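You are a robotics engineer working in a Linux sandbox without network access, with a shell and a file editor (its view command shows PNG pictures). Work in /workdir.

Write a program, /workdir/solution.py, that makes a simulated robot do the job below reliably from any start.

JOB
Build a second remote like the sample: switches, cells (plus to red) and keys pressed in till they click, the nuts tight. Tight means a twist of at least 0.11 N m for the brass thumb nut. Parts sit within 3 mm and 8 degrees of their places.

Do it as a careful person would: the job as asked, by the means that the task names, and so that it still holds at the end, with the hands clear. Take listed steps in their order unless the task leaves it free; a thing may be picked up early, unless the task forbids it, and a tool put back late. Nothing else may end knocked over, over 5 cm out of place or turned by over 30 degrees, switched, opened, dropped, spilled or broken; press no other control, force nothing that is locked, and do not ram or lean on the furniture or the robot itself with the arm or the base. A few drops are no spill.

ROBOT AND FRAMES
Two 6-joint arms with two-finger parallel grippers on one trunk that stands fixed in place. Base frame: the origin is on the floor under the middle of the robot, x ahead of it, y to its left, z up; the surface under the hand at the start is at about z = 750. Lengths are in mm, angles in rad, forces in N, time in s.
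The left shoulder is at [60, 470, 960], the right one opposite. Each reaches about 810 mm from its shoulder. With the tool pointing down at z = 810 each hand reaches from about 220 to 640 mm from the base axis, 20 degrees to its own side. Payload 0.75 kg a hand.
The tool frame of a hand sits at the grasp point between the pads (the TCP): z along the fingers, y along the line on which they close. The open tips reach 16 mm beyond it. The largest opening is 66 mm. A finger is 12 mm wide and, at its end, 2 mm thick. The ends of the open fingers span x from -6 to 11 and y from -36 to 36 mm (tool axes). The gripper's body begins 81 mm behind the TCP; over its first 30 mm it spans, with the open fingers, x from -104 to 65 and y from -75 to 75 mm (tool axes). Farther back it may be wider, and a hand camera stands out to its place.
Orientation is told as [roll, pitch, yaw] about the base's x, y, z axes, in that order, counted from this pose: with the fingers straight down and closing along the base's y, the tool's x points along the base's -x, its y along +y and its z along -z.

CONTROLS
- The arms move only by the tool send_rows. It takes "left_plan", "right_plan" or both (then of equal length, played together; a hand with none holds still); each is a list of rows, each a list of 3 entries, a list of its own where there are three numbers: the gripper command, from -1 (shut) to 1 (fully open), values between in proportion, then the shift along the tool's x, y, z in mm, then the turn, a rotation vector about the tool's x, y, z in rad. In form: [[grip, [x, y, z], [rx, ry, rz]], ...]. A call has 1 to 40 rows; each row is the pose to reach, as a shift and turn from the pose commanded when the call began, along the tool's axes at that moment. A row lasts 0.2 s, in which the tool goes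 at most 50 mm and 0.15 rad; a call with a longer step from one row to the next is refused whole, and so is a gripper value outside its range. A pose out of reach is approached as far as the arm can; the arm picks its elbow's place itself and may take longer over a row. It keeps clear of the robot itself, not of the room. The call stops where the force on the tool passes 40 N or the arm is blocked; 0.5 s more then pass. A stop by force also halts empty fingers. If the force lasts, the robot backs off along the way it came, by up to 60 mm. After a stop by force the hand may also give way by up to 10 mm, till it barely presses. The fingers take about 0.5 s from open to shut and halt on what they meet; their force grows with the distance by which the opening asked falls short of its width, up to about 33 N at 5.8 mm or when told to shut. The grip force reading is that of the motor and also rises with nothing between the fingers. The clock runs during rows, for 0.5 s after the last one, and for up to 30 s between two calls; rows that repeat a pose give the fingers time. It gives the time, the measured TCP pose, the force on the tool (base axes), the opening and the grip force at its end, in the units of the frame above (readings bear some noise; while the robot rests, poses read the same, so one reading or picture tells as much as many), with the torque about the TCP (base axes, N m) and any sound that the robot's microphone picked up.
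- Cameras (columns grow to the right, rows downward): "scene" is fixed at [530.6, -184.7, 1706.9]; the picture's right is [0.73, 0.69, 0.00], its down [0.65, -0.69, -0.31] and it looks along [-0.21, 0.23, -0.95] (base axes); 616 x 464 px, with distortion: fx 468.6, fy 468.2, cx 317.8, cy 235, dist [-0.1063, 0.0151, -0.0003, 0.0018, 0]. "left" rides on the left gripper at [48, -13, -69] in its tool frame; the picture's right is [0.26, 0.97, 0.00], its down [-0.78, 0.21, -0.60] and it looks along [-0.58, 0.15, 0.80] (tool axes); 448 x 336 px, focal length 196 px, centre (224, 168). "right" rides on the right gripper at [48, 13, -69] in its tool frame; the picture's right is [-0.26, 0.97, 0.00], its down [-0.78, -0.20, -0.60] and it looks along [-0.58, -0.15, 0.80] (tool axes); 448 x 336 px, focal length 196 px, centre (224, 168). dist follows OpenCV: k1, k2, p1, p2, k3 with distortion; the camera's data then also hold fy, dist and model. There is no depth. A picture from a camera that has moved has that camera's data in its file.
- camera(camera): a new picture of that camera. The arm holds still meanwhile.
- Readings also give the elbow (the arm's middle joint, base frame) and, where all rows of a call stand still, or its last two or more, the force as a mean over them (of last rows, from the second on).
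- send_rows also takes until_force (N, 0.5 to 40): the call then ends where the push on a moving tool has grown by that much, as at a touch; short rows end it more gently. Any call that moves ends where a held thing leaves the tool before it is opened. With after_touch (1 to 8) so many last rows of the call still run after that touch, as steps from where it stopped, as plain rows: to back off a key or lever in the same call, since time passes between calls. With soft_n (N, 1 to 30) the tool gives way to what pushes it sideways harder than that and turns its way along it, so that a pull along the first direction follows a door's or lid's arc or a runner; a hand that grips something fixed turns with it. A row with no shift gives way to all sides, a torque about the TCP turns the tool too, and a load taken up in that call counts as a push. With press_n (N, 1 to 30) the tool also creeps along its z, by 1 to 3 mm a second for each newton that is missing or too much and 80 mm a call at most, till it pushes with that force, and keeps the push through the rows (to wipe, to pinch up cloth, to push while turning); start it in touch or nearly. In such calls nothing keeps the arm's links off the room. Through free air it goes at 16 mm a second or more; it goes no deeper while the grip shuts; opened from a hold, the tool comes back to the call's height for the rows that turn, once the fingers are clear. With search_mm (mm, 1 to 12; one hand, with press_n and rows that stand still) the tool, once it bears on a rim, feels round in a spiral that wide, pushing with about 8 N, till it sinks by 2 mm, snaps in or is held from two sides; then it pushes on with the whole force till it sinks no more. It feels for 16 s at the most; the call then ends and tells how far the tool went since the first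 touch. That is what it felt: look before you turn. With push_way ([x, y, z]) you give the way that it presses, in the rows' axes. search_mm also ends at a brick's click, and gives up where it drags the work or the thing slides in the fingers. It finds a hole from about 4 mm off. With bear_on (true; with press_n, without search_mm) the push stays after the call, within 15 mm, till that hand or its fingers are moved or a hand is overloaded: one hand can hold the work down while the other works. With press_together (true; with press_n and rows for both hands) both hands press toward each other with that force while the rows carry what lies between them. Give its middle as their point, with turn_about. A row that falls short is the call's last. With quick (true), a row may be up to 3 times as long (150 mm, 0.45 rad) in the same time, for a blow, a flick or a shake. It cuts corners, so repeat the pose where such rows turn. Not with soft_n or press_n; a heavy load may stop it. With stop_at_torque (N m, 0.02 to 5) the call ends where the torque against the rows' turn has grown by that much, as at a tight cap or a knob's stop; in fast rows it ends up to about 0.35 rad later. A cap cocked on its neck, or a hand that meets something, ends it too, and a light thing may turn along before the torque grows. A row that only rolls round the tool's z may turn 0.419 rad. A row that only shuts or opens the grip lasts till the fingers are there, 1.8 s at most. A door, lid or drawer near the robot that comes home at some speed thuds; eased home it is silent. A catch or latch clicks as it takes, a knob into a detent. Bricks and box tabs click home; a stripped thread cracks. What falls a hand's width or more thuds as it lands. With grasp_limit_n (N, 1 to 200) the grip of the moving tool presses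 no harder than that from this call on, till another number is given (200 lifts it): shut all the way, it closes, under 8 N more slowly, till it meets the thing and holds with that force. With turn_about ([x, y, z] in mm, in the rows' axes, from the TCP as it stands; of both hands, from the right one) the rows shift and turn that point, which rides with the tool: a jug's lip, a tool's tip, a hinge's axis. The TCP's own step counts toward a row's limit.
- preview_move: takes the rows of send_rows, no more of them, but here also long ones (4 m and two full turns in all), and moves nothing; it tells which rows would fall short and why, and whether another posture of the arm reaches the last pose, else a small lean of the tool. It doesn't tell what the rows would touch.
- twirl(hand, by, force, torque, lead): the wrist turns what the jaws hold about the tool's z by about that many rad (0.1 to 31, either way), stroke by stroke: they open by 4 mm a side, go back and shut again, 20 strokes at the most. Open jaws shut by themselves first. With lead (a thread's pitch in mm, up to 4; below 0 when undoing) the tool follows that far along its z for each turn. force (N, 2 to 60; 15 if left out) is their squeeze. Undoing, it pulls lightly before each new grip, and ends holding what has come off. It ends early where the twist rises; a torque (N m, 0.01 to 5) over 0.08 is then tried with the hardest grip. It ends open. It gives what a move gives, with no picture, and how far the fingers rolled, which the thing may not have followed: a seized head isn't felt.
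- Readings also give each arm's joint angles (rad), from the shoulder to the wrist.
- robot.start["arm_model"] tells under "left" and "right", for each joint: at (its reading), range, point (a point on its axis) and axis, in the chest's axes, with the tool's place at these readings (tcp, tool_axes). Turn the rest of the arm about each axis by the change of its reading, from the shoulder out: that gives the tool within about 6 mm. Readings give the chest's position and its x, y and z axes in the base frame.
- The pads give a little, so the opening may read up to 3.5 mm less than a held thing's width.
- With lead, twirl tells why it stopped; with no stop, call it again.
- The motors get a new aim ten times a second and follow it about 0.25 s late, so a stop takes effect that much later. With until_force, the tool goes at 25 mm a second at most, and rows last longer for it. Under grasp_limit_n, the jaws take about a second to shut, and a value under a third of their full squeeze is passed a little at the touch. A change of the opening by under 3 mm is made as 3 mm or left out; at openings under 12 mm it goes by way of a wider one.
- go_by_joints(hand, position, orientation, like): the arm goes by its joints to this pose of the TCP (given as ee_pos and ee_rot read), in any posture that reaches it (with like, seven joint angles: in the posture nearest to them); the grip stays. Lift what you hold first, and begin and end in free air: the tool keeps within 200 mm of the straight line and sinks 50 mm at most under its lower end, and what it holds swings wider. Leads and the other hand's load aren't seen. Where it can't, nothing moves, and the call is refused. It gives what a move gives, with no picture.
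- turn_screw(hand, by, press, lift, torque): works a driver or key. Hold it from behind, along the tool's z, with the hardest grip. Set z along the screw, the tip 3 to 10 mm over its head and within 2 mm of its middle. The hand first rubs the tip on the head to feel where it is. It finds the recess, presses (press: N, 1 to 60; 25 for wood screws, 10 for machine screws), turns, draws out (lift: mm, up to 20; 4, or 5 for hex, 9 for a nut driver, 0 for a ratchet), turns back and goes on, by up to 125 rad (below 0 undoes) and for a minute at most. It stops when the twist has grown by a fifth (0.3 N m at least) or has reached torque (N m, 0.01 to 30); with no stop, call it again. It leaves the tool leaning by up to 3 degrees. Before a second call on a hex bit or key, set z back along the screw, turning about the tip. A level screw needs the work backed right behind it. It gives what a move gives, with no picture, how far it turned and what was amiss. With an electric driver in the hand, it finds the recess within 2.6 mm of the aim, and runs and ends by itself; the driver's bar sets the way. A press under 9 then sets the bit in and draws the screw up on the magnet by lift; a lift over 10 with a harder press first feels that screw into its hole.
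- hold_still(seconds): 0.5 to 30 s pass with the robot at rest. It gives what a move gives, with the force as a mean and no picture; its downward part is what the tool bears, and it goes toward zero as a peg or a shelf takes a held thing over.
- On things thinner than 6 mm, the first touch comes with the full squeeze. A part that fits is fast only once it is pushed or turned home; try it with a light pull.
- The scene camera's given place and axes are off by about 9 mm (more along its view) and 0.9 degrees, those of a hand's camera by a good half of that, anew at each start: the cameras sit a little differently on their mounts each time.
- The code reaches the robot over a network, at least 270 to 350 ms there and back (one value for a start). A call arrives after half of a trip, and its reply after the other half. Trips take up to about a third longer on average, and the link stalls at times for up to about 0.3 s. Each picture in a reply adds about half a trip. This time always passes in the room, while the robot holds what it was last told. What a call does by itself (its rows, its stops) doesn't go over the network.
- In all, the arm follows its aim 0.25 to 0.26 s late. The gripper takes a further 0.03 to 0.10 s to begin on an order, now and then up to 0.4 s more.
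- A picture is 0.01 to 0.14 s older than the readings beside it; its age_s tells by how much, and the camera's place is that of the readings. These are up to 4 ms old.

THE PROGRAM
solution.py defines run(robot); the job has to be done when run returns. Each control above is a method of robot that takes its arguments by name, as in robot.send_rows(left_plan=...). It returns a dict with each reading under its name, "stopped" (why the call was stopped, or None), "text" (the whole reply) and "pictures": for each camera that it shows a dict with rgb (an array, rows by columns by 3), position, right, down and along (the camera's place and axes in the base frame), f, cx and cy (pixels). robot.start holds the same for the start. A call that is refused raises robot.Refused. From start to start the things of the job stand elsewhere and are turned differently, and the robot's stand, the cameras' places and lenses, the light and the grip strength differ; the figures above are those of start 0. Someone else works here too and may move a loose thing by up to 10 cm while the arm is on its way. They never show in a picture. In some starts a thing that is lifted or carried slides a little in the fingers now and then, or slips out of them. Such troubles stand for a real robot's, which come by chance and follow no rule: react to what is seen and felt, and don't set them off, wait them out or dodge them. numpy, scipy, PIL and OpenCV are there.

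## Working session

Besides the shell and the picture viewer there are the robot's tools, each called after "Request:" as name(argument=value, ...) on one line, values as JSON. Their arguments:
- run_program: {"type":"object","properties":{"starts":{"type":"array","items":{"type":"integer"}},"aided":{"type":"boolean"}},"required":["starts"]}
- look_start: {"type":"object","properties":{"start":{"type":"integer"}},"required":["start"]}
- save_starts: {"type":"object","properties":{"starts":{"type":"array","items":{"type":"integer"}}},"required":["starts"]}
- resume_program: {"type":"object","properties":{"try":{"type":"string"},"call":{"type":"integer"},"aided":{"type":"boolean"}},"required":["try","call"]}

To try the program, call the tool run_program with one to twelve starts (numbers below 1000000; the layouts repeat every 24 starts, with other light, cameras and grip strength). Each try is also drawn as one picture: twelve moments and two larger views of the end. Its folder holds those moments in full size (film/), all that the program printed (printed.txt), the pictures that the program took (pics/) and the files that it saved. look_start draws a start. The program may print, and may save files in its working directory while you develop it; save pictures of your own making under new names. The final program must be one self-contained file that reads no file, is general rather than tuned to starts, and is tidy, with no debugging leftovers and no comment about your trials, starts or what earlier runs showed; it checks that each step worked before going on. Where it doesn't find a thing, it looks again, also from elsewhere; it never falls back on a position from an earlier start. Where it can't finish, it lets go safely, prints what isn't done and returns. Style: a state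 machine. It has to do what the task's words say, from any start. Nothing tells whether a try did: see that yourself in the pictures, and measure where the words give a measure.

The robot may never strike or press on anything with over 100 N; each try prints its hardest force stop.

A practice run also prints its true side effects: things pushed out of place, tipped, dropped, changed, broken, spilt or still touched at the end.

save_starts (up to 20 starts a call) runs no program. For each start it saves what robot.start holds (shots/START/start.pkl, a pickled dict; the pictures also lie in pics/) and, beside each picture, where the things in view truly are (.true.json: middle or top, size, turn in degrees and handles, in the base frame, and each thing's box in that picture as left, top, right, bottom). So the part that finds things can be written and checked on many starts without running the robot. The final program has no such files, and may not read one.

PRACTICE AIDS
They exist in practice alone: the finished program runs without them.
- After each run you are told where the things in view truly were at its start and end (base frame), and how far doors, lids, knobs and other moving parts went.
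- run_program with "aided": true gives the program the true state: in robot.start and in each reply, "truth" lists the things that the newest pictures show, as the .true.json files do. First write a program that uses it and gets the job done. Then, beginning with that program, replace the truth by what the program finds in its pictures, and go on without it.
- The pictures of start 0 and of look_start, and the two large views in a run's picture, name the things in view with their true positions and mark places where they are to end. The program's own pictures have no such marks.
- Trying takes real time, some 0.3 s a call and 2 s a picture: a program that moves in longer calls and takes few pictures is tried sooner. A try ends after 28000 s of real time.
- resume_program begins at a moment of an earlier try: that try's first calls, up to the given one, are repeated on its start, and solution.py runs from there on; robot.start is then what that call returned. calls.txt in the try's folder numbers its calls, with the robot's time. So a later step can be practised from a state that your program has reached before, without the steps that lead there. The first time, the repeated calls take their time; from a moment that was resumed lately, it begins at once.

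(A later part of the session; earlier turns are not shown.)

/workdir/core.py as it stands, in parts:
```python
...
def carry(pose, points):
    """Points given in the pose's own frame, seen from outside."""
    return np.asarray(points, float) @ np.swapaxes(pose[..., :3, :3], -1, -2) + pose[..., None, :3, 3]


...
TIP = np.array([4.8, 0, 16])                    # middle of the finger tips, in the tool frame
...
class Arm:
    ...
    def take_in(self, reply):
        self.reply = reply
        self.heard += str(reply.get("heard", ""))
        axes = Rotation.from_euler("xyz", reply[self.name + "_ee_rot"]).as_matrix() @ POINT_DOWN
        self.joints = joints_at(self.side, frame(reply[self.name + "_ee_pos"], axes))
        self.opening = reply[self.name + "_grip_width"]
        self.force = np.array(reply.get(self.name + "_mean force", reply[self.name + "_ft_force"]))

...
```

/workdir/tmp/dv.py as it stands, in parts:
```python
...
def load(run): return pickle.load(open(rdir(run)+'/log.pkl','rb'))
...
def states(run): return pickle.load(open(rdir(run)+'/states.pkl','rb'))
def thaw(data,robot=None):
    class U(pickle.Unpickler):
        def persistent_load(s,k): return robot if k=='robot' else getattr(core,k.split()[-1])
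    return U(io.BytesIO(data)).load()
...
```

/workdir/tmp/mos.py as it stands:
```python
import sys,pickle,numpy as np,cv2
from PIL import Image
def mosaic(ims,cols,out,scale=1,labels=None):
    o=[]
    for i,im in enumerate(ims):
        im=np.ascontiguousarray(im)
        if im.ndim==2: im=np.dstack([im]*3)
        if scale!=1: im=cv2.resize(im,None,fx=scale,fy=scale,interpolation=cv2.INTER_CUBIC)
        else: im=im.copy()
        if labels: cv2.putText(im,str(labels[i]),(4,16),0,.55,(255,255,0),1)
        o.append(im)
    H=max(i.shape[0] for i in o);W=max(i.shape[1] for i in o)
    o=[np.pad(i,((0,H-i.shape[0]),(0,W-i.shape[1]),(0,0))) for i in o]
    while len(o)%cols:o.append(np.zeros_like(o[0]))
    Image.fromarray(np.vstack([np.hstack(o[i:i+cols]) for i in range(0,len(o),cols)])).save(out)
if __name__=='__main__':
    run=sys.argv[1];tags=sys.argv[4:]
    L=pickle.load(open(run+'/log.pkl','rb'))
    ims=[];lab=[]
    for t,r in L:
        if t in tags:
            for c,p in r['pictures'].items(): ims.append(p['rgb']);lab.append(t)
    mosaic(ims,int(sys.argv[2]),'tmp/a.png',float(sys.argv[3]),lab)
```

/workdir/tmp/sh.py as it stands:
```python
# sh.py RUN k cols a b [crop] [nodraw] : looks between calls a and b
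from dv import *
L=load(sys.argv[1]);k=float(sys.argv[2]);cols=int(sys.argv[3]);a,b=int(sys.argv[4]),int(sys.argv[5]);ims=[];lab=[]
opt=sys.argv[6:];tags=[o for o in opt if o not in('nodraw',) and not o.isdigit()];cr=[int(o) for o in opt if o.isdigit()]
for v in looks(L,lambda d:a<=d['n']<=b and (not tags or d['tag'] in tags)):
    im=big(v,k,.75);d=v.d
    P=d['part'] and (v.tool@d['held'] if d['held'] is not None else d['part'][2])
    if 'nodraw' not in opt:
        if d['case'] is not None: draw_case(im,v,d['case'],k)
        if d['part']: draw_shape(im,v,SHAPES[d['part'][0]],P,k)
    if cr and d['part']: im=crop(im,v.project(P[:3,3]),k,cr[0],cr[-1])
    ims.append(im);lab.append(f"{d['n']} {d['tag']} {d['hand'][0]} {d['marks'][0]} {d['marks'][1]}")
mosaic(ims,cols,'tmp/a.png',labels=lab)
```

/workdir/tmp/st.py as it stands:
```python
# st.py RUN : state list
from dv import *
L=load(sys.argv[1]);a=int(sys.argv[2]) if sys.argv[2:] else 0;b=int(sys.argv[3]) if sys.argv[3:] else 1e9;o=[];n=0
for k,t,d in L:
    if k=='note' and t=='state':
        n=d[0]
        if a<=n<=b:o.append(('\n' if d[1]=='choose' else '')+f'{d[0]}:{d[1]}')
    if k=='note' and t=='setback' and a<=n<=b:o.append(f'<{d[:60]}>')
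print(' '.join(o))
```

Request:
run_program(starts=[48,49,51,68,24,27])

```text
start 48: the program ran to its end; ended at 318 s after 120 calls; force stops 0; side effects: rm bridge is still touched; picture: runs/016_start48/film.png
truly, at the start (base frame, mm): clear key plate middle [434.0, -70.0, 770.0], turned -90.0 degrees; key switch middle [286.0, 24.0, 764.0], turned 84.0 degrees; key switch middle [255.0, 68.0, 755.0], turned 164.0 degrees; key switch middle [472.0, 275.0, 764.0], turned 28.0 degrees; key switch middle [350.0, 320.0, 764.0], turned -63.0 degrees; key switch middle [473.0, 160.0, 764.0], turned -38.0 degrees; key switch middle [450.0, 343.0, 764.0], turned -15.0 degrees; key switch middle [253.0, 259.0, 759.0], turned 174.0 degrees; key switch middle [407.0, 272.0, 764.0], turned 160.0 degrees; orange cell middle [439.0, -215.0, 766.0], turned -90.0 degrees; orange cell middle [391.0, -215.0, 766.0], turned -90.0 degrees; brass thumb nut middle [361.0, -282.0, 760.0], turned -1.0 degrees; brass thumb nut middle [472.0, -267.0, 766.0], turned -160.0 degrees; blue rocker key middle [279.0, -30.0, 768.0], turned 1.0 degrees; red rocker key middle [279.0, -181.0, 768.0], turned -55.0 degrees; green rocker key middle [291.0, -262.0, 768.0], turned 156.0 degrees
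truly, at the end (base frame, mm): clear key plate middle [395.0, 153.0, 925.0], turned 90.0 degrees; key switch middle [286.0, 24.0, 764.0], turned 86.0 degrees; key switch middle [472.0, 275.0, 764.0], turned 29.0 degrees; key switch middle [350.0, 320.0, 764.0], turned -65.0 degrees; key switch middle [473.0, 160.0, 764.0], turned -38.0 degrees; key switch middle [450.0, 343.0, 764.0], turned -15.0 degrees; key switch middle [253.0, 259.0, 759.0], turned 174.0 degrees; key switch middle [407.0, 272.0, 764.0], turned 160.0 degrees; orange cell middle [439.0, -215.0, 766.0], turned -90.0 degrees; orange cell middle [391.0, -215.0, 766.0], turned -90.0 degrees; brass thumb nut middle [361.0, -282.0, 760.0], turned -1.0 degrees; brass thumb nut middle [472.0, -267.0, 766.0], turned -160.0 degrees; blue rocker key middle [279.0, -30.0, 768.0], turned 1.0 degrees; red rocker key middle [279.0, -181.0, 768.0], turned -55.0 degrees; green rocker key middle [291.0, -262.0, 768.0], turned 156.0 degrees; black rocker key middle [355.0, 20.0, 768.0], turned -112.0 degrees
mode 1
[108] insert: the plate does not go in
[110] set_aside: there is no room to put the plate down
[112] set_aside: there is no room to put the plate down
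[114] set_aside: there is no room to put the plate down
[116] set_aside: there is no room to put the plate down
[118] set_aside: there is no room to put the plate down

start 49: the program ran to its end; ended at 315 s after 135 calls; force stops 0; side effects: rm switch0 on the floor; picture: runs/016_start49/film.png
truly, at the start (base frame, mm): clear key plate middle [384.0, -120.0, 770.0], turned -90.0 degrees; key switch middle [211.0, -32.0, 761.0], turned -180.0 degrees; key switch middle [224.0, 231.0, 764.0], turned -172.0 degrees; key switch middle [224.0, 341.0, 764.0], turned 146.0 degrees; key switch middle [296.0, -43.0, 764.0], turned 30.0 degrees; key switch middle [282.0, 266.0, 764.0], turned 139.0 degrees; key switch middle [401.0, 234.0, 764.0], turned -95.0 degrees; key switch middle [248.0, 97.0, 764.0], turned -148.0 degrees; key switch middle [245.0, 182.0, 764.0], turned -143.0 degrees; orange cell middle [389.0, -265.0, 766.0], turned -90.0 degrees; orange cell middle [341.0, -265.0, 766.0], turned -90.0 degrees; brass thumb nut middle [221.0, -293.0, 766.0], turned 106.0 degrees; brass thumb nut middle [289.0, -232.0, 766.0], turned -167.0 degrees; blue rocker key middle [256.0, -112.0, 768.0], turned -145.0 degrees; red rocker key middle [229.0, 48.0, 768.0], turned -48.0 degrees; green rocker key middle [439.0, -285.0, 759.0], turned -176.0 degrees
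truly, at the end (base frame, mm): clear key plate middle [383.0, -120.0, 770.0], turned -90.0 degrees; key switch middle [223.0, 231.0, 764.0], turned -173.0 degrees; key switch middle [224.0, 341.0, 764.0], turned 146.0 degrees; key switch middle [295.0, -43.0, 764.0], turned 31.0 degrees; key switch middle [281.0, 266.0, 764.0], turned 139.0 degrees; key switch middle [400.0, 234.0, 764.0], turned -96.0 degrees; key switch middle [247.0, 98.0, 764.0], turned -149.0 degrees; key switch middle [244.0, 183.0, 764.0], turned -144.0 degrees; orange cell middle [293.0, 71.0, 776.0], turned -90.0 degrees; orange cell middle [339.0, -265.0, 766.0], turned -90.0 degrees; brass thumb nut middle [288.0, -232.0, 766.0], turned -167.0 degrees; red rocker key middle [228.0, 48.0, 768.0], turned -48.0 degrees; green rocker key middle [439.0, -285.0, 759.0], turned -176.0 degrees; black rocker key middle [248.0, -171.0, 768.0], turned 92.0 degrees; remote case middle [333.0, 104.0, 781.0], turned -91.0 degrees; remote project board middle [323.0, 100.0, 759.0], turned -90.0 degrees
truly, parts that move: left pad reverse key slides from 0 (shut) to 2 (open) mm: -0 at the start, -0 to -0 on the way, -0 at the end
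mode 0
[86] choose: there is no way to grip and fit the cell
check cell snap [-0.02 -0.47 -0.79  0.03  0.   -0.01] 1.02 [10.   4.5]
[125] choose: there is no way to grip and fit the cell
[127] choose: there is no way to grip and fit the cell
[129] choose: there is no way to grip and fit the cell
[131] choose: there is no way to grip and fit the cell
[133] choose: there is no way to grip and fit the cell

start 51: the program ran to its end; ended at 243 s after 101 calls; force stops 0; side effects: none; picture: runs/016_start51/film.png
truly, at the start (base frame, mm): clear key plate middle [534.0, 30.0, 770.0], turned -90.0 degrees; key switch middle [607.0, 227.0, 755.0], turned 171.0 degrees; key switch middle [373.0, 164.0, 764.0], turned 154.0 degrees; key switch middle [487.0, 377.0, 764.0], turned 113.0 degrees; key switch middle [374.0, 281.0, 764.0], turned 179.0 degrees; key switch middle [368.0, 464.0, 764.0], turned 178.0 degrees; key switch middle [379.0, 370.0, 764.0], turned -159.0 degrees; key switch middle [430.0, 377.0, 764.0], turned 175.0 degrees; key switch middle [395.0, 509.0, 764.0], turned 173.0 degrees; orange cell middle [539.0, -115.0, 766.0], turned -90.0 degrees; orange cell middle [491.0, -115.0, 766.0], turned -90.0 degrees; brass thumb nut middle [591.0, -160.0, 757.0], turned -125.0 degrees; brass thumb nut middle [381.0, -76.0, 766.0], turned 85.0 degrees; blue rocker key middle [399.0, 72.0, 768.0], turned 33.0 degrees; red rocker key middle [451.0, 93.0, 768.0], turned -170.0 degrees; green rocker key middle [439.0, -89.0, 768.0], turned 71.0 degrees
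truly, at the end (base frame, mm): clear key plate middle [534.0, 30.0, 770.0], turned -90.0 degrees; key switch middle [607.0, 227.0, 755.0], turned 171.0 degrees; key switch middle [373.0, 164.0, 764.0], turned 154.0 degrees; key switch middle [487.0, 377.0, 764.0], turned 113.0 degrees; key switch middle [374.0, 281.0, 764.0], turned 179.0 degrees; key switch middle [379.0, 370.0, 764.0], turned -159.0 degrees; key switch middle [430.0, 377.0, 764.0], turned 175.0 degrees; key switch middle [395.0, 509.0, 764.0], turned 173.0 degrees; orange cell middle [539.0, -115.0, 766.0], turned -90.0 degrees; orange cell middle [491.0, -115.0, 766.0], turned -90.0 degrees; brass thumb nut middle [591.0, -160.0, 757.0], turned -125.0 degrees; brass thumb nut middle [381.0, -76.0, 766.0], turned 85.0 degrees; blue rocker key middle [399.0, 72.0, 768.0], turned 33.0 degrees; red rocker key middle [451.0, 93.0, 768.0], turned -170.0 degrees; green rocker key middle [439.0, -89.0, 768.0], turned 71.0 degrees; black rocker key middle [387.0, 223.0, 768.0], turned -18.0 degrees
mode 0
[89] inspect: there is no way to grip and fit the cell
[91] choose: there is no way to grip and fit the cell
[93] choose: there is no way to grip and fit the cell
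[95] choose: there is no way to grip and fit the cell
[97] choose: there is no way to grip and fit the cell
[99] choose: there is no way to grip and fit the cell

start 68: the program ran to its end; ended at 448 s after 185 calls; force stops 0; side effects: none; picture: runs/016_start68/film.png
truly, at the start (base frame, mm): clear key plate middle [384.0, 30.0, 770.0], turned -90.0 degrees; key switch middle [449.0, 163.0, 755.0], turned 100.0 degrees; key switch middle [413.0, 283.0, 764.0], turned -161.0 degrees; key switch middle [350.0, 418.0, 764.0], turned 19.0 degrees; key switch middle [213.0, 521.0, 761.0], turned -180.0 degrees; key switch middle [444.0, 237.0, 759.0], turned -7.0 degrees; key switch middle [442.0, 327.0, 760.0], turned 0.0 degrees; key switch middle [255.0, 253.0, 764.0], turned 150.0 degrees; key switch middle [446.0, 439.0, 755.0], turned -169.0 degrees; orange cell middle [389.0, -115.0, 766.0], turned -90.0 degrees; orange cell middle [341.0, -115.0, 766.0], turned -90.0 degrees; brass thumb nut middle [226.0, -148.0, 766.0], turned 84.0 degrees; brass thumb nut middle [301.0, -181.0, 760.0], turned -178.0 degrees; blue rocker key middle [451.0, -104.0, 758.0], turned -62.0 degrees; red rocker key middle [270.0, 18.0, 768.0], turned 93.0 degrees; green rocker key middle [318.0, -39.0, 768.0], turned 44.0 degrees
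truly, at the end (base frame, mm): clear key plate middle [345.0, 228.0, 790.0], turned -92.0 degrees; key switch middle [449.0, 163.0, 755.0], turned 100.0 degrees; key switch middle [413.0, 283.0, 764.0], turned -161.0 degrees; key switch middle [350.0, 418.0, 764.0], turned 20.0 degrees; key switch middle [213.0, 521.0, 761.0], turned -180.0 degrees; key switch middle [444.0, 237.0, 759.0], turned -7.0 degrees; key switch middle [442.0, 327.0, 760.0], turned 0.0 degrees; key switch middle [255.0, 253.0, 764.0], turned 149.0 degrees; key switch middle [446.0, 439.0, 755.0], turned -169.0 degrees; orange cell middle [389.0, -115.0, 766.0], turned -90.0 degrees; orange cell middle [341.0, -115.0, 766.0], turned -90.0 degrees; brass thumb nut middle [342.0, 152.0, 805.0], turned 17.0 degrees; brass thumb nut middle [301.0, -181.0, 760.0], turned -178.0 degrees; blue rocker key middle [451.0, -104.0, 758.0], turned -62.0 degrees; red rocker key middle [270.0, 18.0, 768.0], turned 93.0 degrees; green rocker key middle [318.0, -39.0, 768.0], turned 44.0 degrees
mode 1
check plate  [ 1.07 -0.06  1.16  0.02 -0.   -0.01] 0.58 [7.9 0.2]
[148] align: the case is not where it was
held [ 1.38  0.01 17.96] 176
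start 14.2 [-0.1 -0.4 -0.1] [0.02, -0.02, -0.01] 18.2 -0.04  [0.25 0.31 0.  ]
low 9.6 [ 0.05 -0.39  4.2 ] [0.11, 0.06, 0.0] 18.2 -0.04  [-0.5   0.93  0.01]
press 9.0 [ 1.9 -0.8  1.5] [0.05, 0.01, 0.01] 18.2 -0.04  [0.11 0.09 0.  ]
['t: 441.0', 'fingers rolled: 2.618', 'strokes: 2', 'stopped: the grip shut on nothing']
twirl 9.7 [ 0.77 -0.59  1.01] [0.11, 0.07, 0.02] 0.0 0.51  [ 2.25  1.59 -0.01]
t: 444.0
left_ee_pos: [346.7, 172.2, 827.6]
left_ee_rot: [0.028, -0.012, -0.337]
left_ft_force: [1.0, -0.6, 0.8]
left_mean force: [0.4, -0.26, 0.98]
left_ft_torque: [0.07, 0.1, 0.01]
left_grip_width: 0.0
left_grasp_force: 0.0
left_joint angles: [0.819, 0.419, 
twirl 9.3 [ 0.4  -0.26  0.98] [0.07, 0.1, 0.01] 0.0 0.51  [ 2.34  1.14 -0.  ]

start 24: the program ran to its end; ended at 387 s after 162 calls; force stops 0; side effects: none; picture: runs/016_start24/film.png
truly, at the start (base frame, mm): clear key plate middle [434.0, -70.0, 770.0], turned -90.0 degrees; key switch middle [286.0, 24.0, 764.0], turned 84.0 degrees; key switch middle [255.0, 68.0, 755.0], turned 164.0 degrees; key switch middle [472.0, 275.0, 764.0], turned 28.0 degrees; key switch middle [350.0, 320.0, 764.0], turned -63.0 degrees; key switch middle [473.0, 160.0, 764.0], turned -38.0 degrees; key switch middle [450.0, 343.0, 764.0], turned -15.0 degrees; key switch middle [253.0, 259.0, 759.0], turned 174.0 degrees; key switch middle [407.0, 272.0, 764.0], turned 160.0 degrees; orange cell middle [439.0, -215.0, 766.0], turned -90.0 degrees; orange cell middle [391.0, -215.0, 766.0], turned -90.0 degrees; brass thumb nut middle [361.0, -282.0, 760.0], turned -1.0 degrees; brass thumb nut middle [472.0, -267.0, 766.0], turned -160.0 degrees; blue rocker key middle [279.0, -30.0, 768.0], turned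 1.0 degrees; red rocker key middle [279.0, -181.0, 768.0], turned -55.0 degrees; green rocker key middle [291.0, -262.0, 768.0], turned 156.0 degrees
truly, at the end (base frame, mm): clear key plate middle [434.0, -70.0, 770.0], turned -90.0 degrees; key switch middle [255.0, 68.0, 755.0], turned 164.0 degrees; key switch middle [472.0, 275.0, 764.0], turned 29.0 degrees; key switch middle [350.0, 320.0, 764.0], turned -65.0 degrees; key switch middle [473.0, 160.0, 764.0], turned -38.0 degrees; key switch middle [450.0, 343.0, 764.0], turned -15.0 degrees; key switch middle [253.0, 259.0, 759.0], turned 174.0 degrees; key switch middle [407.0, 272.0, 764.0], turned 160.0 degrees; orange cell middle [344.0, 117.0, 781.0], turned -90.0 degrees; orange cell middle [391.0, -215.0, 766.0], turned -90.0 degrees; brass thumb nut middle [361.0, -282.0, 760.0], turned -1.0 degrees; brass thumb nut middle [472.0, -267.0, 766.0], turned -160.0 degrees; red rocker key middle [279.0, -181.0, 768.0], turned -55.0 degrees; green rocker key middle [291.0, -262.0, 768.0], turned 156.0 degrees; remote case middle [383.0, 151.0, 781.0], turned -90.0 degrees; remote project board middle [374.0, 150.0, 759.0], turned -90.0 degrees
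mode 0
[89] inspect: there is no way to grip and fit the cell
check cell  [-0.28  0.38  1.49  0.01 -0.    0.  ] 0.83 [8.8 1. ]
[152] choose: there is no way to grip and fit the cell
[154] choose: there is no way to grip and fit the cell
[156] choose: there is no way to grip and fit the cell
[158] choose: there is no way to grip and fit the cell
[160] choose: there is no way to grip and fit the cell

start 27: the program ran to its end; ended at 304 s after 118 calls; force stops 0; side effects: rm bridge is still touched; picture: runs/016_start27/film.png
truly, at the start (base frame, mm): clear key plate middle [534.0, 30.0, 770.0], turned -90.0 degrees; key switch middle [607.0, 227.0, 755.0], turned 171.0 degrees; key switch middle [373.0, 164.0, 764.0], turned 154.0 degrees; key switch middle [487.0, 377.0, 764.0], turned 113.0 degrees; key switch middle [374.0, 281.0, 764.0], turned 179.0 degrees; key switch middle [368.0, 464.0, 764.0], turned 178.0 degrees; key switch middle [379.0, 370.0, 764.0], turned -159.0 degrees; key switch middle [430.0, 377.0, 764.0], turned 175.0 degrees; key switch middle [395.0, 509.0, 764.0], turned 173.0 degrees; orange cell middle [539.0, -115.0, 766.0], turned -90.0 degrees; orange cell middle [491.0, -115.0, 766.0], turned -90.0 degrees; brass thumb nut middle [591.0, -160.0, 757.0], turned -125.0 degrees; brass thumb nut middle [381.0, -76.0, 766.0], turned 85.0 degrees; blue rocker key middle [399.0, 72.0, 768.0], turned 33.0 degrees; red rocker key middle [451.0, 93.0, 768.0], turned -170.0 degrees; green rocker key middle [439.0, -89.0, 768.0], turned 71.0 degrees
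truly, at the end (base frame, mm): clear key plate middle [499.0, 256.0, 924.0], turned 88.0 degrees; key switch middle [607.0, 227.0, 755.0], turned 171.0 degrees; key switch middle [373.0, 164.0, 764.0], turned 154.0 degrees; key switch middle [487.0, 377.0, 764.0], turned 114.0 degrees; key switch middle [374.0, 281.0, 764.0], turned 179.0 degrees; key switch middle [368.0, 465.0, 764.0], turned 179.0 degrees; key switch middle [379.0, 370.0, 764.0], turned -160.0 degrees; key switch middle [430.0, 377.0, 764.0], turned 175.0 degrees; key switch middle [395.0, 509.0, 764.0], turned 173.0 degrees; orange cell middle [539.0, -115.0, 766.0], turned -90.0 degrees; orange cell middle [491.0, -115.0, 766.0], turned -90.0 degrees; brass thumb nut middle [591.0, -160.0, 757.0], turned -125.0 degrees; brass thumb nut middle [381.0, -76.0, 766.0], turned 85.0 degrees; red rocker key middle [451.0, 93.0, 768.0], turned -170.0 degrees; green rocker key middle [439.0, -89.0, 768.0], turned 71.0 degrees; black rocker key middle [387.0, 223.0, 768.0], turned -18.0 degrees
mode 1
[106] insert: the plate does not go in
[108] set_aside: there is no room to put the plate down
[110] set_aside: there is no room to put the plate down
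[112] set_aside: there is no room to put the plate down
[114] set_aside: there is no room to put the plate down
[116] set_aside: there is no room to put the plate down
```

```bash
cd /workdir; cat tmp/cl.py; for s in 49 24 48 68; do python3 tmp/st.py 016_start$s 80; done; python3 tmp/sh.py 016_start49 1.2 4 86 125
```

```text
from dev import *
L=load(sys.argv[1]);n=0;a,b=int(sys.argv[2]),int(sys.argv[3]);h=sys.argv[4] if len(sys.argv)>4 else 'left'
for k,kw,r in L[1:]:
    if k=='note': continue
    n+=1
    if a<=n<=b:
        if k=='camera': print(n,k);continue
        pl=kw.get(h+'_plan')
        print(n,k[:4],r['t'],len(pl) if pl else '',np.array(pl[-1][1]) if pl else '',{x:(np.round(y,2).tolist() if not isinstance(y,str) else y) for x,y in kw.items() if 'plan' not in x},r[h+'_ee_pos'],r[h+'_ee_rot'],r[h+'_ft_force'],r[h+'_grip_width'],r['stopped'] or '',[l for l in r['text'].split('\n') if not l.startswith(('t:', 'left_', 'right_', 'chest', 'left joints', 'right joints'))] or '')

86:choose <there is no way to grip and fit the cell> 86:recover 
88:choose 90:inspect 94:take 103:align 109:insert 111:press 114:poke 121:check 
125:choose <there is no way to grip and fit the cell> 125:recover 
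127:choose <there is no way to grip and fit the cell> 127:recover 
129:choose <there is no way to grip and fit the cell> 129:recover 
131:choose <there is no way to grip and fit the cell> 131:recover 
133:choose <there is no way to grip and fit the cell> 133:recover 
135:choose

84:choose 85:inspect <there is no way to grip and fit the cell> 89:recover 
91:choose 91:inspect 95:take 102:put_down 109:inspect 113:take 123:align 130:insert 132:press 135:poke 148:check 
152:choose <there is no way to grip and fit the cell> 152:recover 
154:choose <there is no way to grip and fit the cell> 154:recover 
156:choose <there is no way to grip and fit the cell> 156:recover 
158:choose <there is no way to grip and fit the cell> 158:recover 
160:choose <there is no way to grip and fit the cell> 160:recover 
162:choose

84:choose 84:inspect 88:take 97:align 105:insert <the plate does not go in> 108:recover 110:set_aside <there is no room to put the plate down> 110:recover 112:set_aside <there is no room to put the plate down> 112:recover 114:set_aside <there is no room to put the plate down> 114:recover 116:set_aside <there is no room to put the plate down> 116:recover 118:set_aside <there is no room to put the plate down> 118:recover 120:set_aside

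83:choose 83:inspect 87:take 96:align 103:insert 105:press 108:check 
112:choose 113:inspect 117:take 124:put_down 131:inspect 135:take 144:align <the case is not where it was> 148:recover 150:set_aside 150:put_down 157:inspect 161:take 167:align 176:screw_on
```

View /workdir/tmp/a.png

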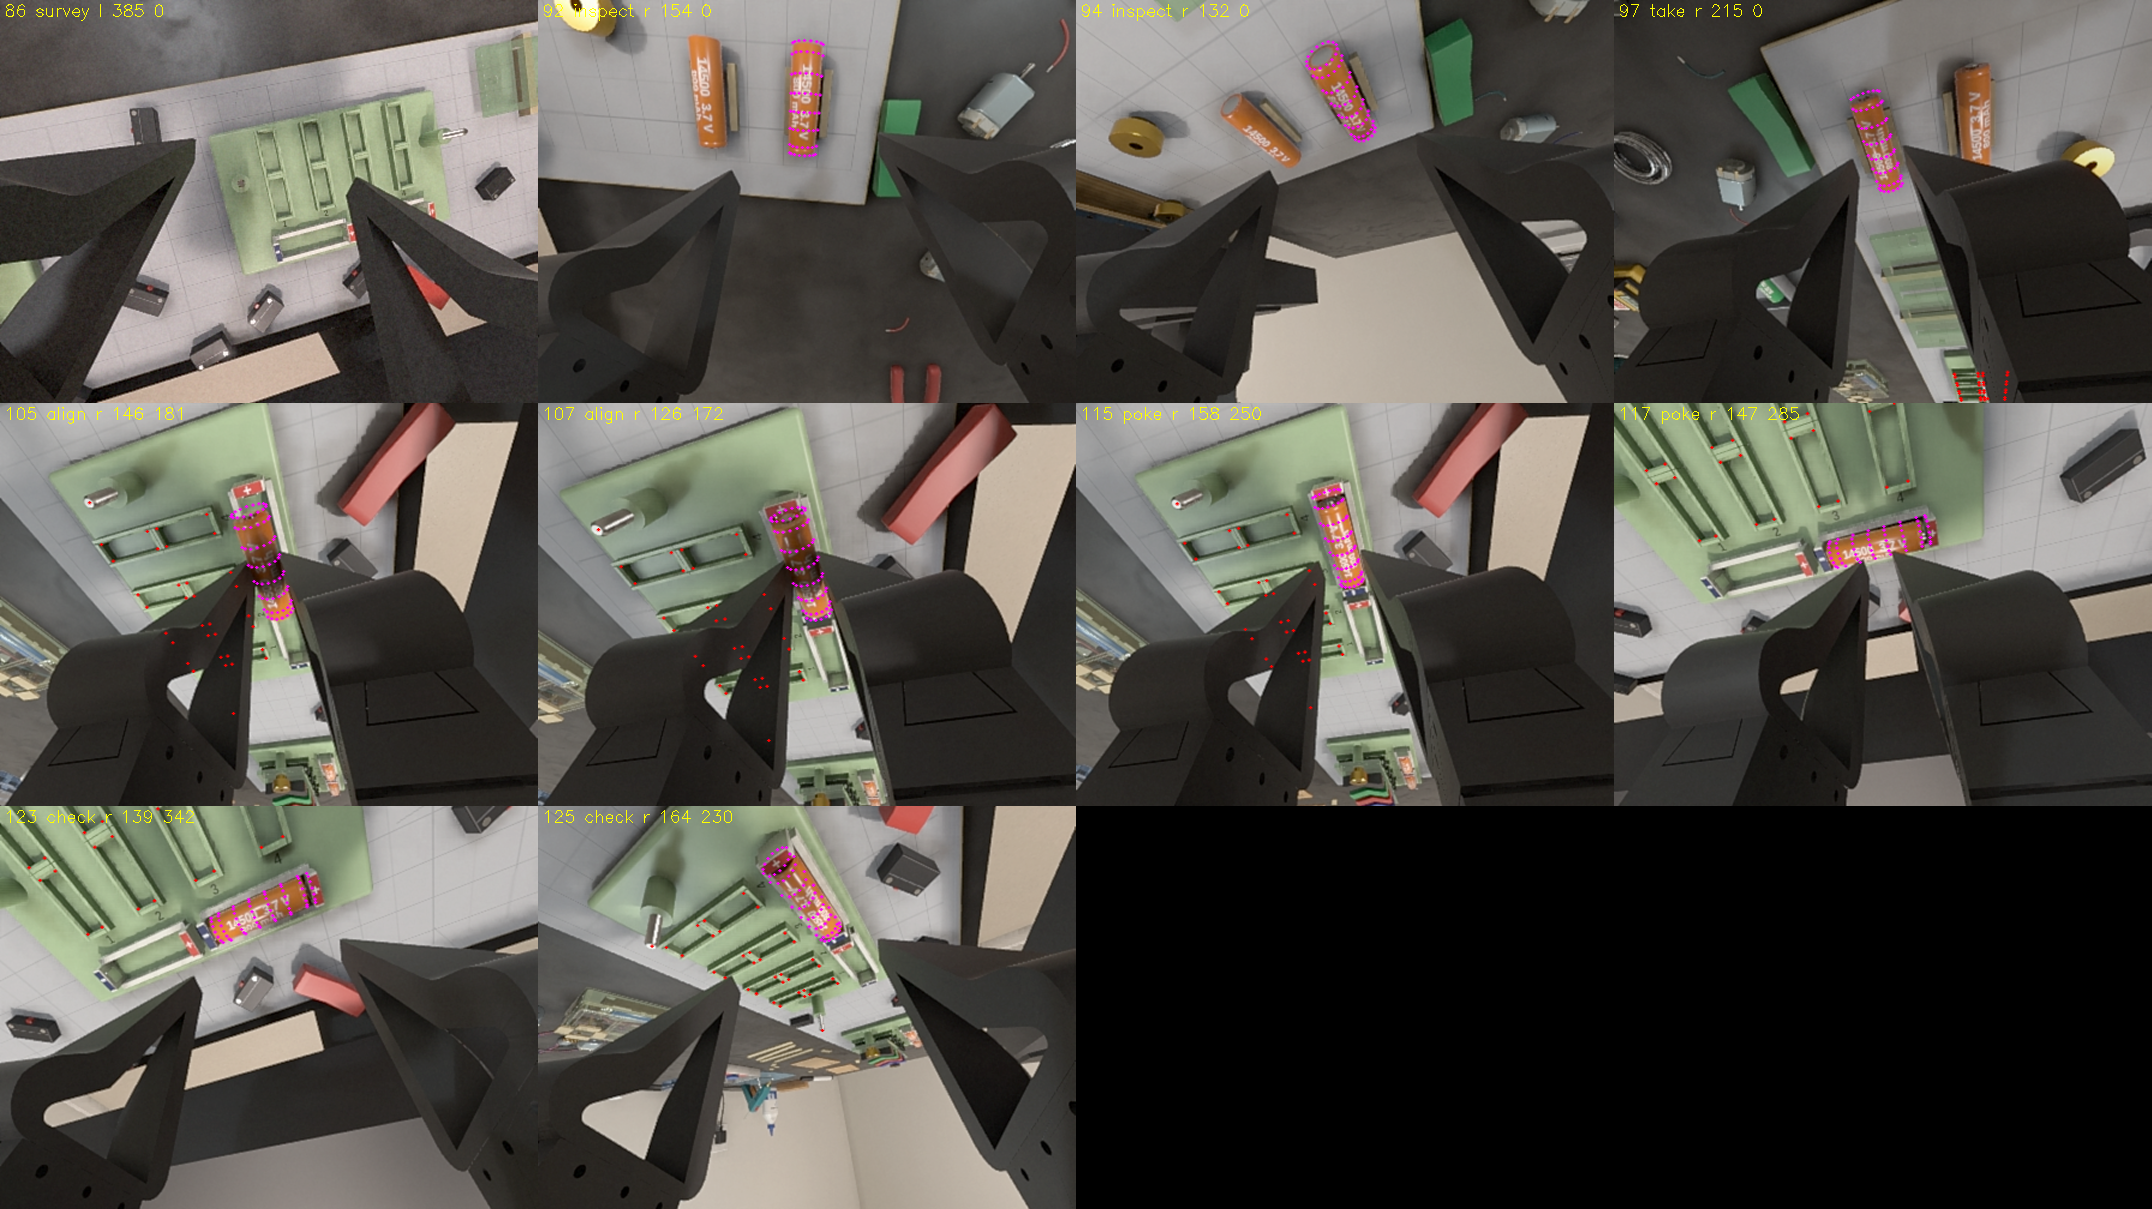

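```bash
cd /workdir; cat > tmp/cl.py <<'EOF'
# cl.py RUN a b : calls, with the acting hand's tip in board frame
from dv import *
L=load(sys.argv[1]);S=states(sys.argv[1]);n=S[0][0];a,b=int(sys.argv[2]),int(sys.argv[3]);st=''
for k,kw,r in L[1:]:
    if k=='note':
        if kw=='state' and a<=n<=b: print('--',r[1])
        continue
    n+=1
    if a<=n<=b:
        if k=='camera': print(n,'camera',r.get('heard',''));continue
        h='left' if 'left_plan' in kw or kw.get('hand')=='left' else 'right';pl=kw.get(h+'_plan')
        job=thaw([s for s in S if s[0]>=n][0][2] if S[-1][0]>=n else S[-1][2]);H=[x for x in job.hands if x.name==h][0];H.take_in(r)
        print(n,h[0],k[:4],r['t'],len(pl) if pl else {x:y for x,y in kw.items() if x!='hand'},'tip',carry(H.tool,[TIP])[0].round(1),'F',np.round(H.force,1),'T',r[h+'_ft_torque'],r[h+'_grip_width'],r['stopped'] or '',[l for l in r['text'].split('\n') if not l.startswith(('t:', 'left_', 'right_', 'chest'))] or '')
EOF
python3 tmp/cl.py 016_start49 94 122;  python3 tmp/cl.py 016_start24 123 146
```

```text
94 camera 
-- take
95 r send 237.0 40 tip [  65.8 -363.4   46.2] F [ 3.6  2.4 -1.4] T [-0.06, 0.04, 0.02] 22.4  ["right joints allow a turn about the tool's z of: [3.84, -2.094]"]
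96 r send 239.1 6 tip [  64.4 -365.3   26.5] F [-1.5 -1.8 -1.2] T [0.01, -0.09, -0.01] 22.4  ["right joints allow a turn about the tool's z of: [3.84, -2.094]"]
97 camera 
98 r send 241.7 6 tip [  65.8 -364.    12.9] F [-1.  -0.5 -0.8] T [0.07, -0.07, 0.01] 22.4  ["right joints allow a turn about the tool's z of: [3.84, -2.094]"]
99 r send 243.3 4 tip [  64.2 -363.9   12.4] F [ 0.5  0.5 -1.3] T [-0.03, 0.08, -0.02] 22.4  ["right joints allow a turn about the tool's z of: [3.84, -2.094]"]
100 r send 245.0 4 tip [  64.4 -364.2   11.9] F [ 1.8  0.3 -1.2] T [-0.06, 0.03, 0.0] 22.4  ["right joints allow a turn about the tool's z of: [3.84, -2.094]"]
101 r send 247.1 6 tip [  63.9 -365.4    4.3] F [ 0.5 -0.2 -0.7] T [-0.06, 0.06, 0.01] 22.4  ["right joints allow a turn about the tool's z of: [3.84, -2.094]"]
102 r send 248.8 3 tip [  64.8 -365.7    4.5] F [0.4 0.3 0.1] T [0.0, -0.02, 0.02] 12.6  ["right joints allow a turn about the tool's z of: [3.84, -2.094]", 'heard: thud, thud']
103 r send 251.0 7 tip [  64.8 -365.4   27.7] F [0.5 1.2 0. ] T [-0.04, 0.08, 0.03] 12.6  ["right joints allow a turn about the tool's z of: [3.84, -2.094]"]
-- align
104 r send 255.8 19 tip [-29.4 -34.2  41.6] F [-3.1 -6.6 -0.1] T [0.08, -0.03, -0.01] 12.6  ["right joints allow a turn about the tool's z of: [3.316, -2.618]"]
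105 camera 
106 r send 258.6 7 tip [-30.1 -36.6  24.6] F [ 1.6  4.8 -0.2] T [0.0, -0.04, -0.05] 12.6  ["right joints allow a turn about the tool's z of: [3.316, -2.618]"]
107 camera 
108 r send 261.3 6 tip [-29.7 -32.   27.4] F [2.8 6.4 0. ] T [-0.09, 0.03, -0.04] 12.6  ["right joints allow a turn about the tool's z of: [3.316, -2.618]"]
109 r send 262.9 4 tip [-29.3 -31.9  27.7] F [ 4.1  7.8 -0.3] T [-0.12, 0.07, 0.01] 12.6  ["right joints allow a turn about the tool's z of: [3.316, -2.618]"]
-- insert
110 r send 264.7 5 tip [-29.1 -30.9  23.4] F [-0.6 -1.   1. ] T [-0.01, 0.02, -0.01] 12.6  ["right joints allow a turn about the tool's z of: [3.316, -2.618]"]
111 r send 266.6 5 tip [-28.7 -31.   17.2] F [2.5 5.4 8.6] T [-0.1, 0.0, -0.01] 12.6  ["right joints allow a turn about the tool's z of: [3.316, -2.618]"]
-- press
112 r send 267.6 1 tip [-28.6 -31.   18.3] F [-0.2  1.5  0. ] T [-0.16, 0.04, -0.06] 12.6  ["right joints allow a turn about the tool's z of: [3.316, -2.618]"]
113 r send 269.1 2 tip [-28.6 -31.3  17.9] F [-1.2 -2.6 -0. ] T [0.11, -0.04, 0.01] 18.5  ["right joints allow a turn about the tool's z of: [3.316, -2.618]"]
114 r send 271.6 8 tip [-28.4 -31.1  46.1] F [0.6 2.8 0.2] T [-0.08, 0.0, 0.0] 18.5  ["right joints allow a turn about the tool's z of: [3.316, -2.618]"]
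-- poke
115 camera 
116 r send 276.9 19 tip [-29.5 -28.8  39.5] F [-2.9 -6.3 -1.1] T [0.08, -0.04, 0.0] 12.6  ["right joints allow a turn about the tool's z of: [4.887, -1.047]"]
117 camera 
118 r send 279.6 6 tip [-29.7 -28.9  30.1] F [-1.5 -3.3 -1. ] T [0.05, -0.06, -0.01] 12.6  ["right joints allow a turn about the tool's z of: [4.887, -1.047]"]
119 r send 281.4 5 tip [-29.3 -28.4  23.6] F [ 1.8  3.8 10.5] T [-0.15, 0.03, 0.01] 12.8  ["right joints allow a turn about the tool's z of: [4.887, -1.047]", 'heard: snap']
120 r send 282.5 1 tip [-28.9 -28.   26. ] F [-3.3 -7.  -0.6] T [0.05, -0.02, -0.03] 12.6  ["right joints allow a turn about the tool's z of: [4.887, -1.047]"]
121 r send 284.9 8 tip [-29.3 -29.5  47.1] F [-1.8 -3.2 -1.2] T [0.07, -0.04, 0.01] 12.6  ["right joints allow a turn about the tool's z of: [4.887, -1.047]"]
-- check
122 r send 286.8 5 tip [-44.4 -24.3  45.8] F [-1.1 -1.2 -0.1] T [0.01, -0.04, 0.02] 65.8  ["right joints allow a turn about the tool's z of: [4.712, -1.222]"]
123 l send 311.1 7 tip [ -27.6 -186.2   26.8] F [ 2.6 -5.3 -0.4] T [0.02, 0.08, -0.01] 12.5  ["left joints allow a turn about the tool's z of: [0.524, -5.411]"]
-- align
124 l send 318.1 30 tip [-29.7 -30.6  37.1] F [-1.3  1.4 -1. ] T [0.01, 0.02, -0.01] 12.5  ["left joints allow a turn about the tool's z of: [2.443, -3.665]"]
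125 camera 
126 l send 320.9 7 tip [-29.5 -33.   28.6] F [-0.7  1.   0.3] T [-0.04, 0.01, -0.02] 12.5  ["left joints allow a turn about the tool's z of: [2.443, -3.665]"]
127 camera 
128 l send 323.0 4 tip [-27.9 -32.3  27.9] F [ 0.8 -0.8 -0.8] T [0.06, 0.04, -0.01] 12.5  ["left joints allow a turn about the tool's z of: [2.443, -3.665]"]
129 l send 324.6 4 tip [-29.8 -33.3  27.6] F [-0.5  0.4 -1. ] T [-0.06, -0.07, 0.02] 12.5  ["left joints allow a turn about the tool's z of: [2.443, -3.665]"]
130 l send 326.2 4 tip [-30.3 -32.6  27.4] F [-0.8  1.  -1.1] T [-0.06, -0.07, -0.01] 12.5  ["left joints allow a turn about the tool's z of: [2.443, -3.665]"]
-- insert
131 l send 328.0 5 tip [-30.3 -32.5  23.8] F [-1.2 -0.8  5.5] T [0.21, 0.1, 0.06] 12.6  ["left joints allow a turn about the tool's z of: [2.443, -3.665]"]
132 l send 330.1 6 tip [-30.3 -32.9  18.9] F [ 0.  -0.4  7.4] T [0.19, 0.11, 0.08] 12.6  ["left joints allow a turn about the tool's z of: [2.443, -3.665]"]
-- press
133 l send 331.1 1 tip [-30.4 -33.   19. ] F [0.1 1.1 0.6] T [0.02, -0.09, 0.04] 12.6  ["left joints allow a turn about the tool's z of: [2.443, -3.665]"]
134 l send 332.5 2 tip [-30.1 -32.8  19.2] F [-0.3  0.5 -0.7] T [-0.04, -0.03, -0.03] 18.6  ["left joints allow a turn about the tool's z of: [2.443, -3.665]"]
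135 l send 334.9 8 tip [-30.5 -32.7  44.1] F [-1.5  2.2 -1.1] T [-0.06, -0.06, 0.02] 18.6  ["left joints allow a turn about the tool's z of: [2.443, -3.665]"]
-- poke
136 camera 
137 l send 340.5 21 tip [-30.6 -33.2  36.6] F [ 0.8 -0.5 -1. ] T [-0.09, -0.07, 0.02] 12.6  ["left joints allow a turn about the tool's z of: [3.84, -2.094]"]
138 camera 
139 l send 342.9 5 tip [-28.9 -33.4  31.5] F [ 2.3 -1.   1.9] T [0.08, 0.07, 0.03] 12.6  ["left joints allow a turn about the tool's z of: [3.84, -2.094]"]
140 l send 344.6 4 tip [-30.3 -33.9  31.4] F [ 1.7 -0.8  1. ] T [0.11, 0.05, -0.03] 12.6  ["left joints allow a turn about the tool's z of: [3.84, -2.094]"]
141 l send 346.2 4 tip [-29.9 -34.4  31. ] F [-0.7  0.5  1.3] T [0.0, 0.05, -0.01] 12.5  ["left joints allow a turn about the tool's z of: [3.84, -2.094]"]
142 l send 348.2 6 tip [-28.2 -35.6  30.3] F [-1.6  1.2 14. ] T [0.22, 0.16, -0.02] 12.9  ["left joints allow a turn about the tool's z of: [3.84, -2.094]"]
143 l send 349.4 2 tip [-28.2 -35.3  30.5] F [-1.   0.3 12.6] T [0.03, -0.06, -0.01] 12.5  ["left joints allow a turn about the tool's z of: [3.84, -2.094]"]
144 l send 350.6 2 tip [-28.  -35.1  30. ] F [ 1.3 -2.5 17.2] T [0.0, 0.01, 0.01] 12.0  ["left joints allow a turn about the tool's z of: [3.84, -2.094]"]
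145 l send 351.9 2 tip [-28.  -35.2  29.7] F [ 3.6 -4.4 26.3] T [0.23, 0.19, -0.01] 12.3  ["left joints allow a turn about the tool's z of: [3.84, -2.094]"]
146 l send 353.1 2 tip [-28.  -35.   29.6] F [ 3.9 -4.8 32.5] T [0.33, 0.21, -0.02] 12.0  ["left joints allow a turn about the tool's z of: [3.84, -2.094]"]
```

```bash
cd /workdir; python3 tmp/sh.py 016_start24 4 4 110 152 nodraw 520 420
```

```text
(no output)
```

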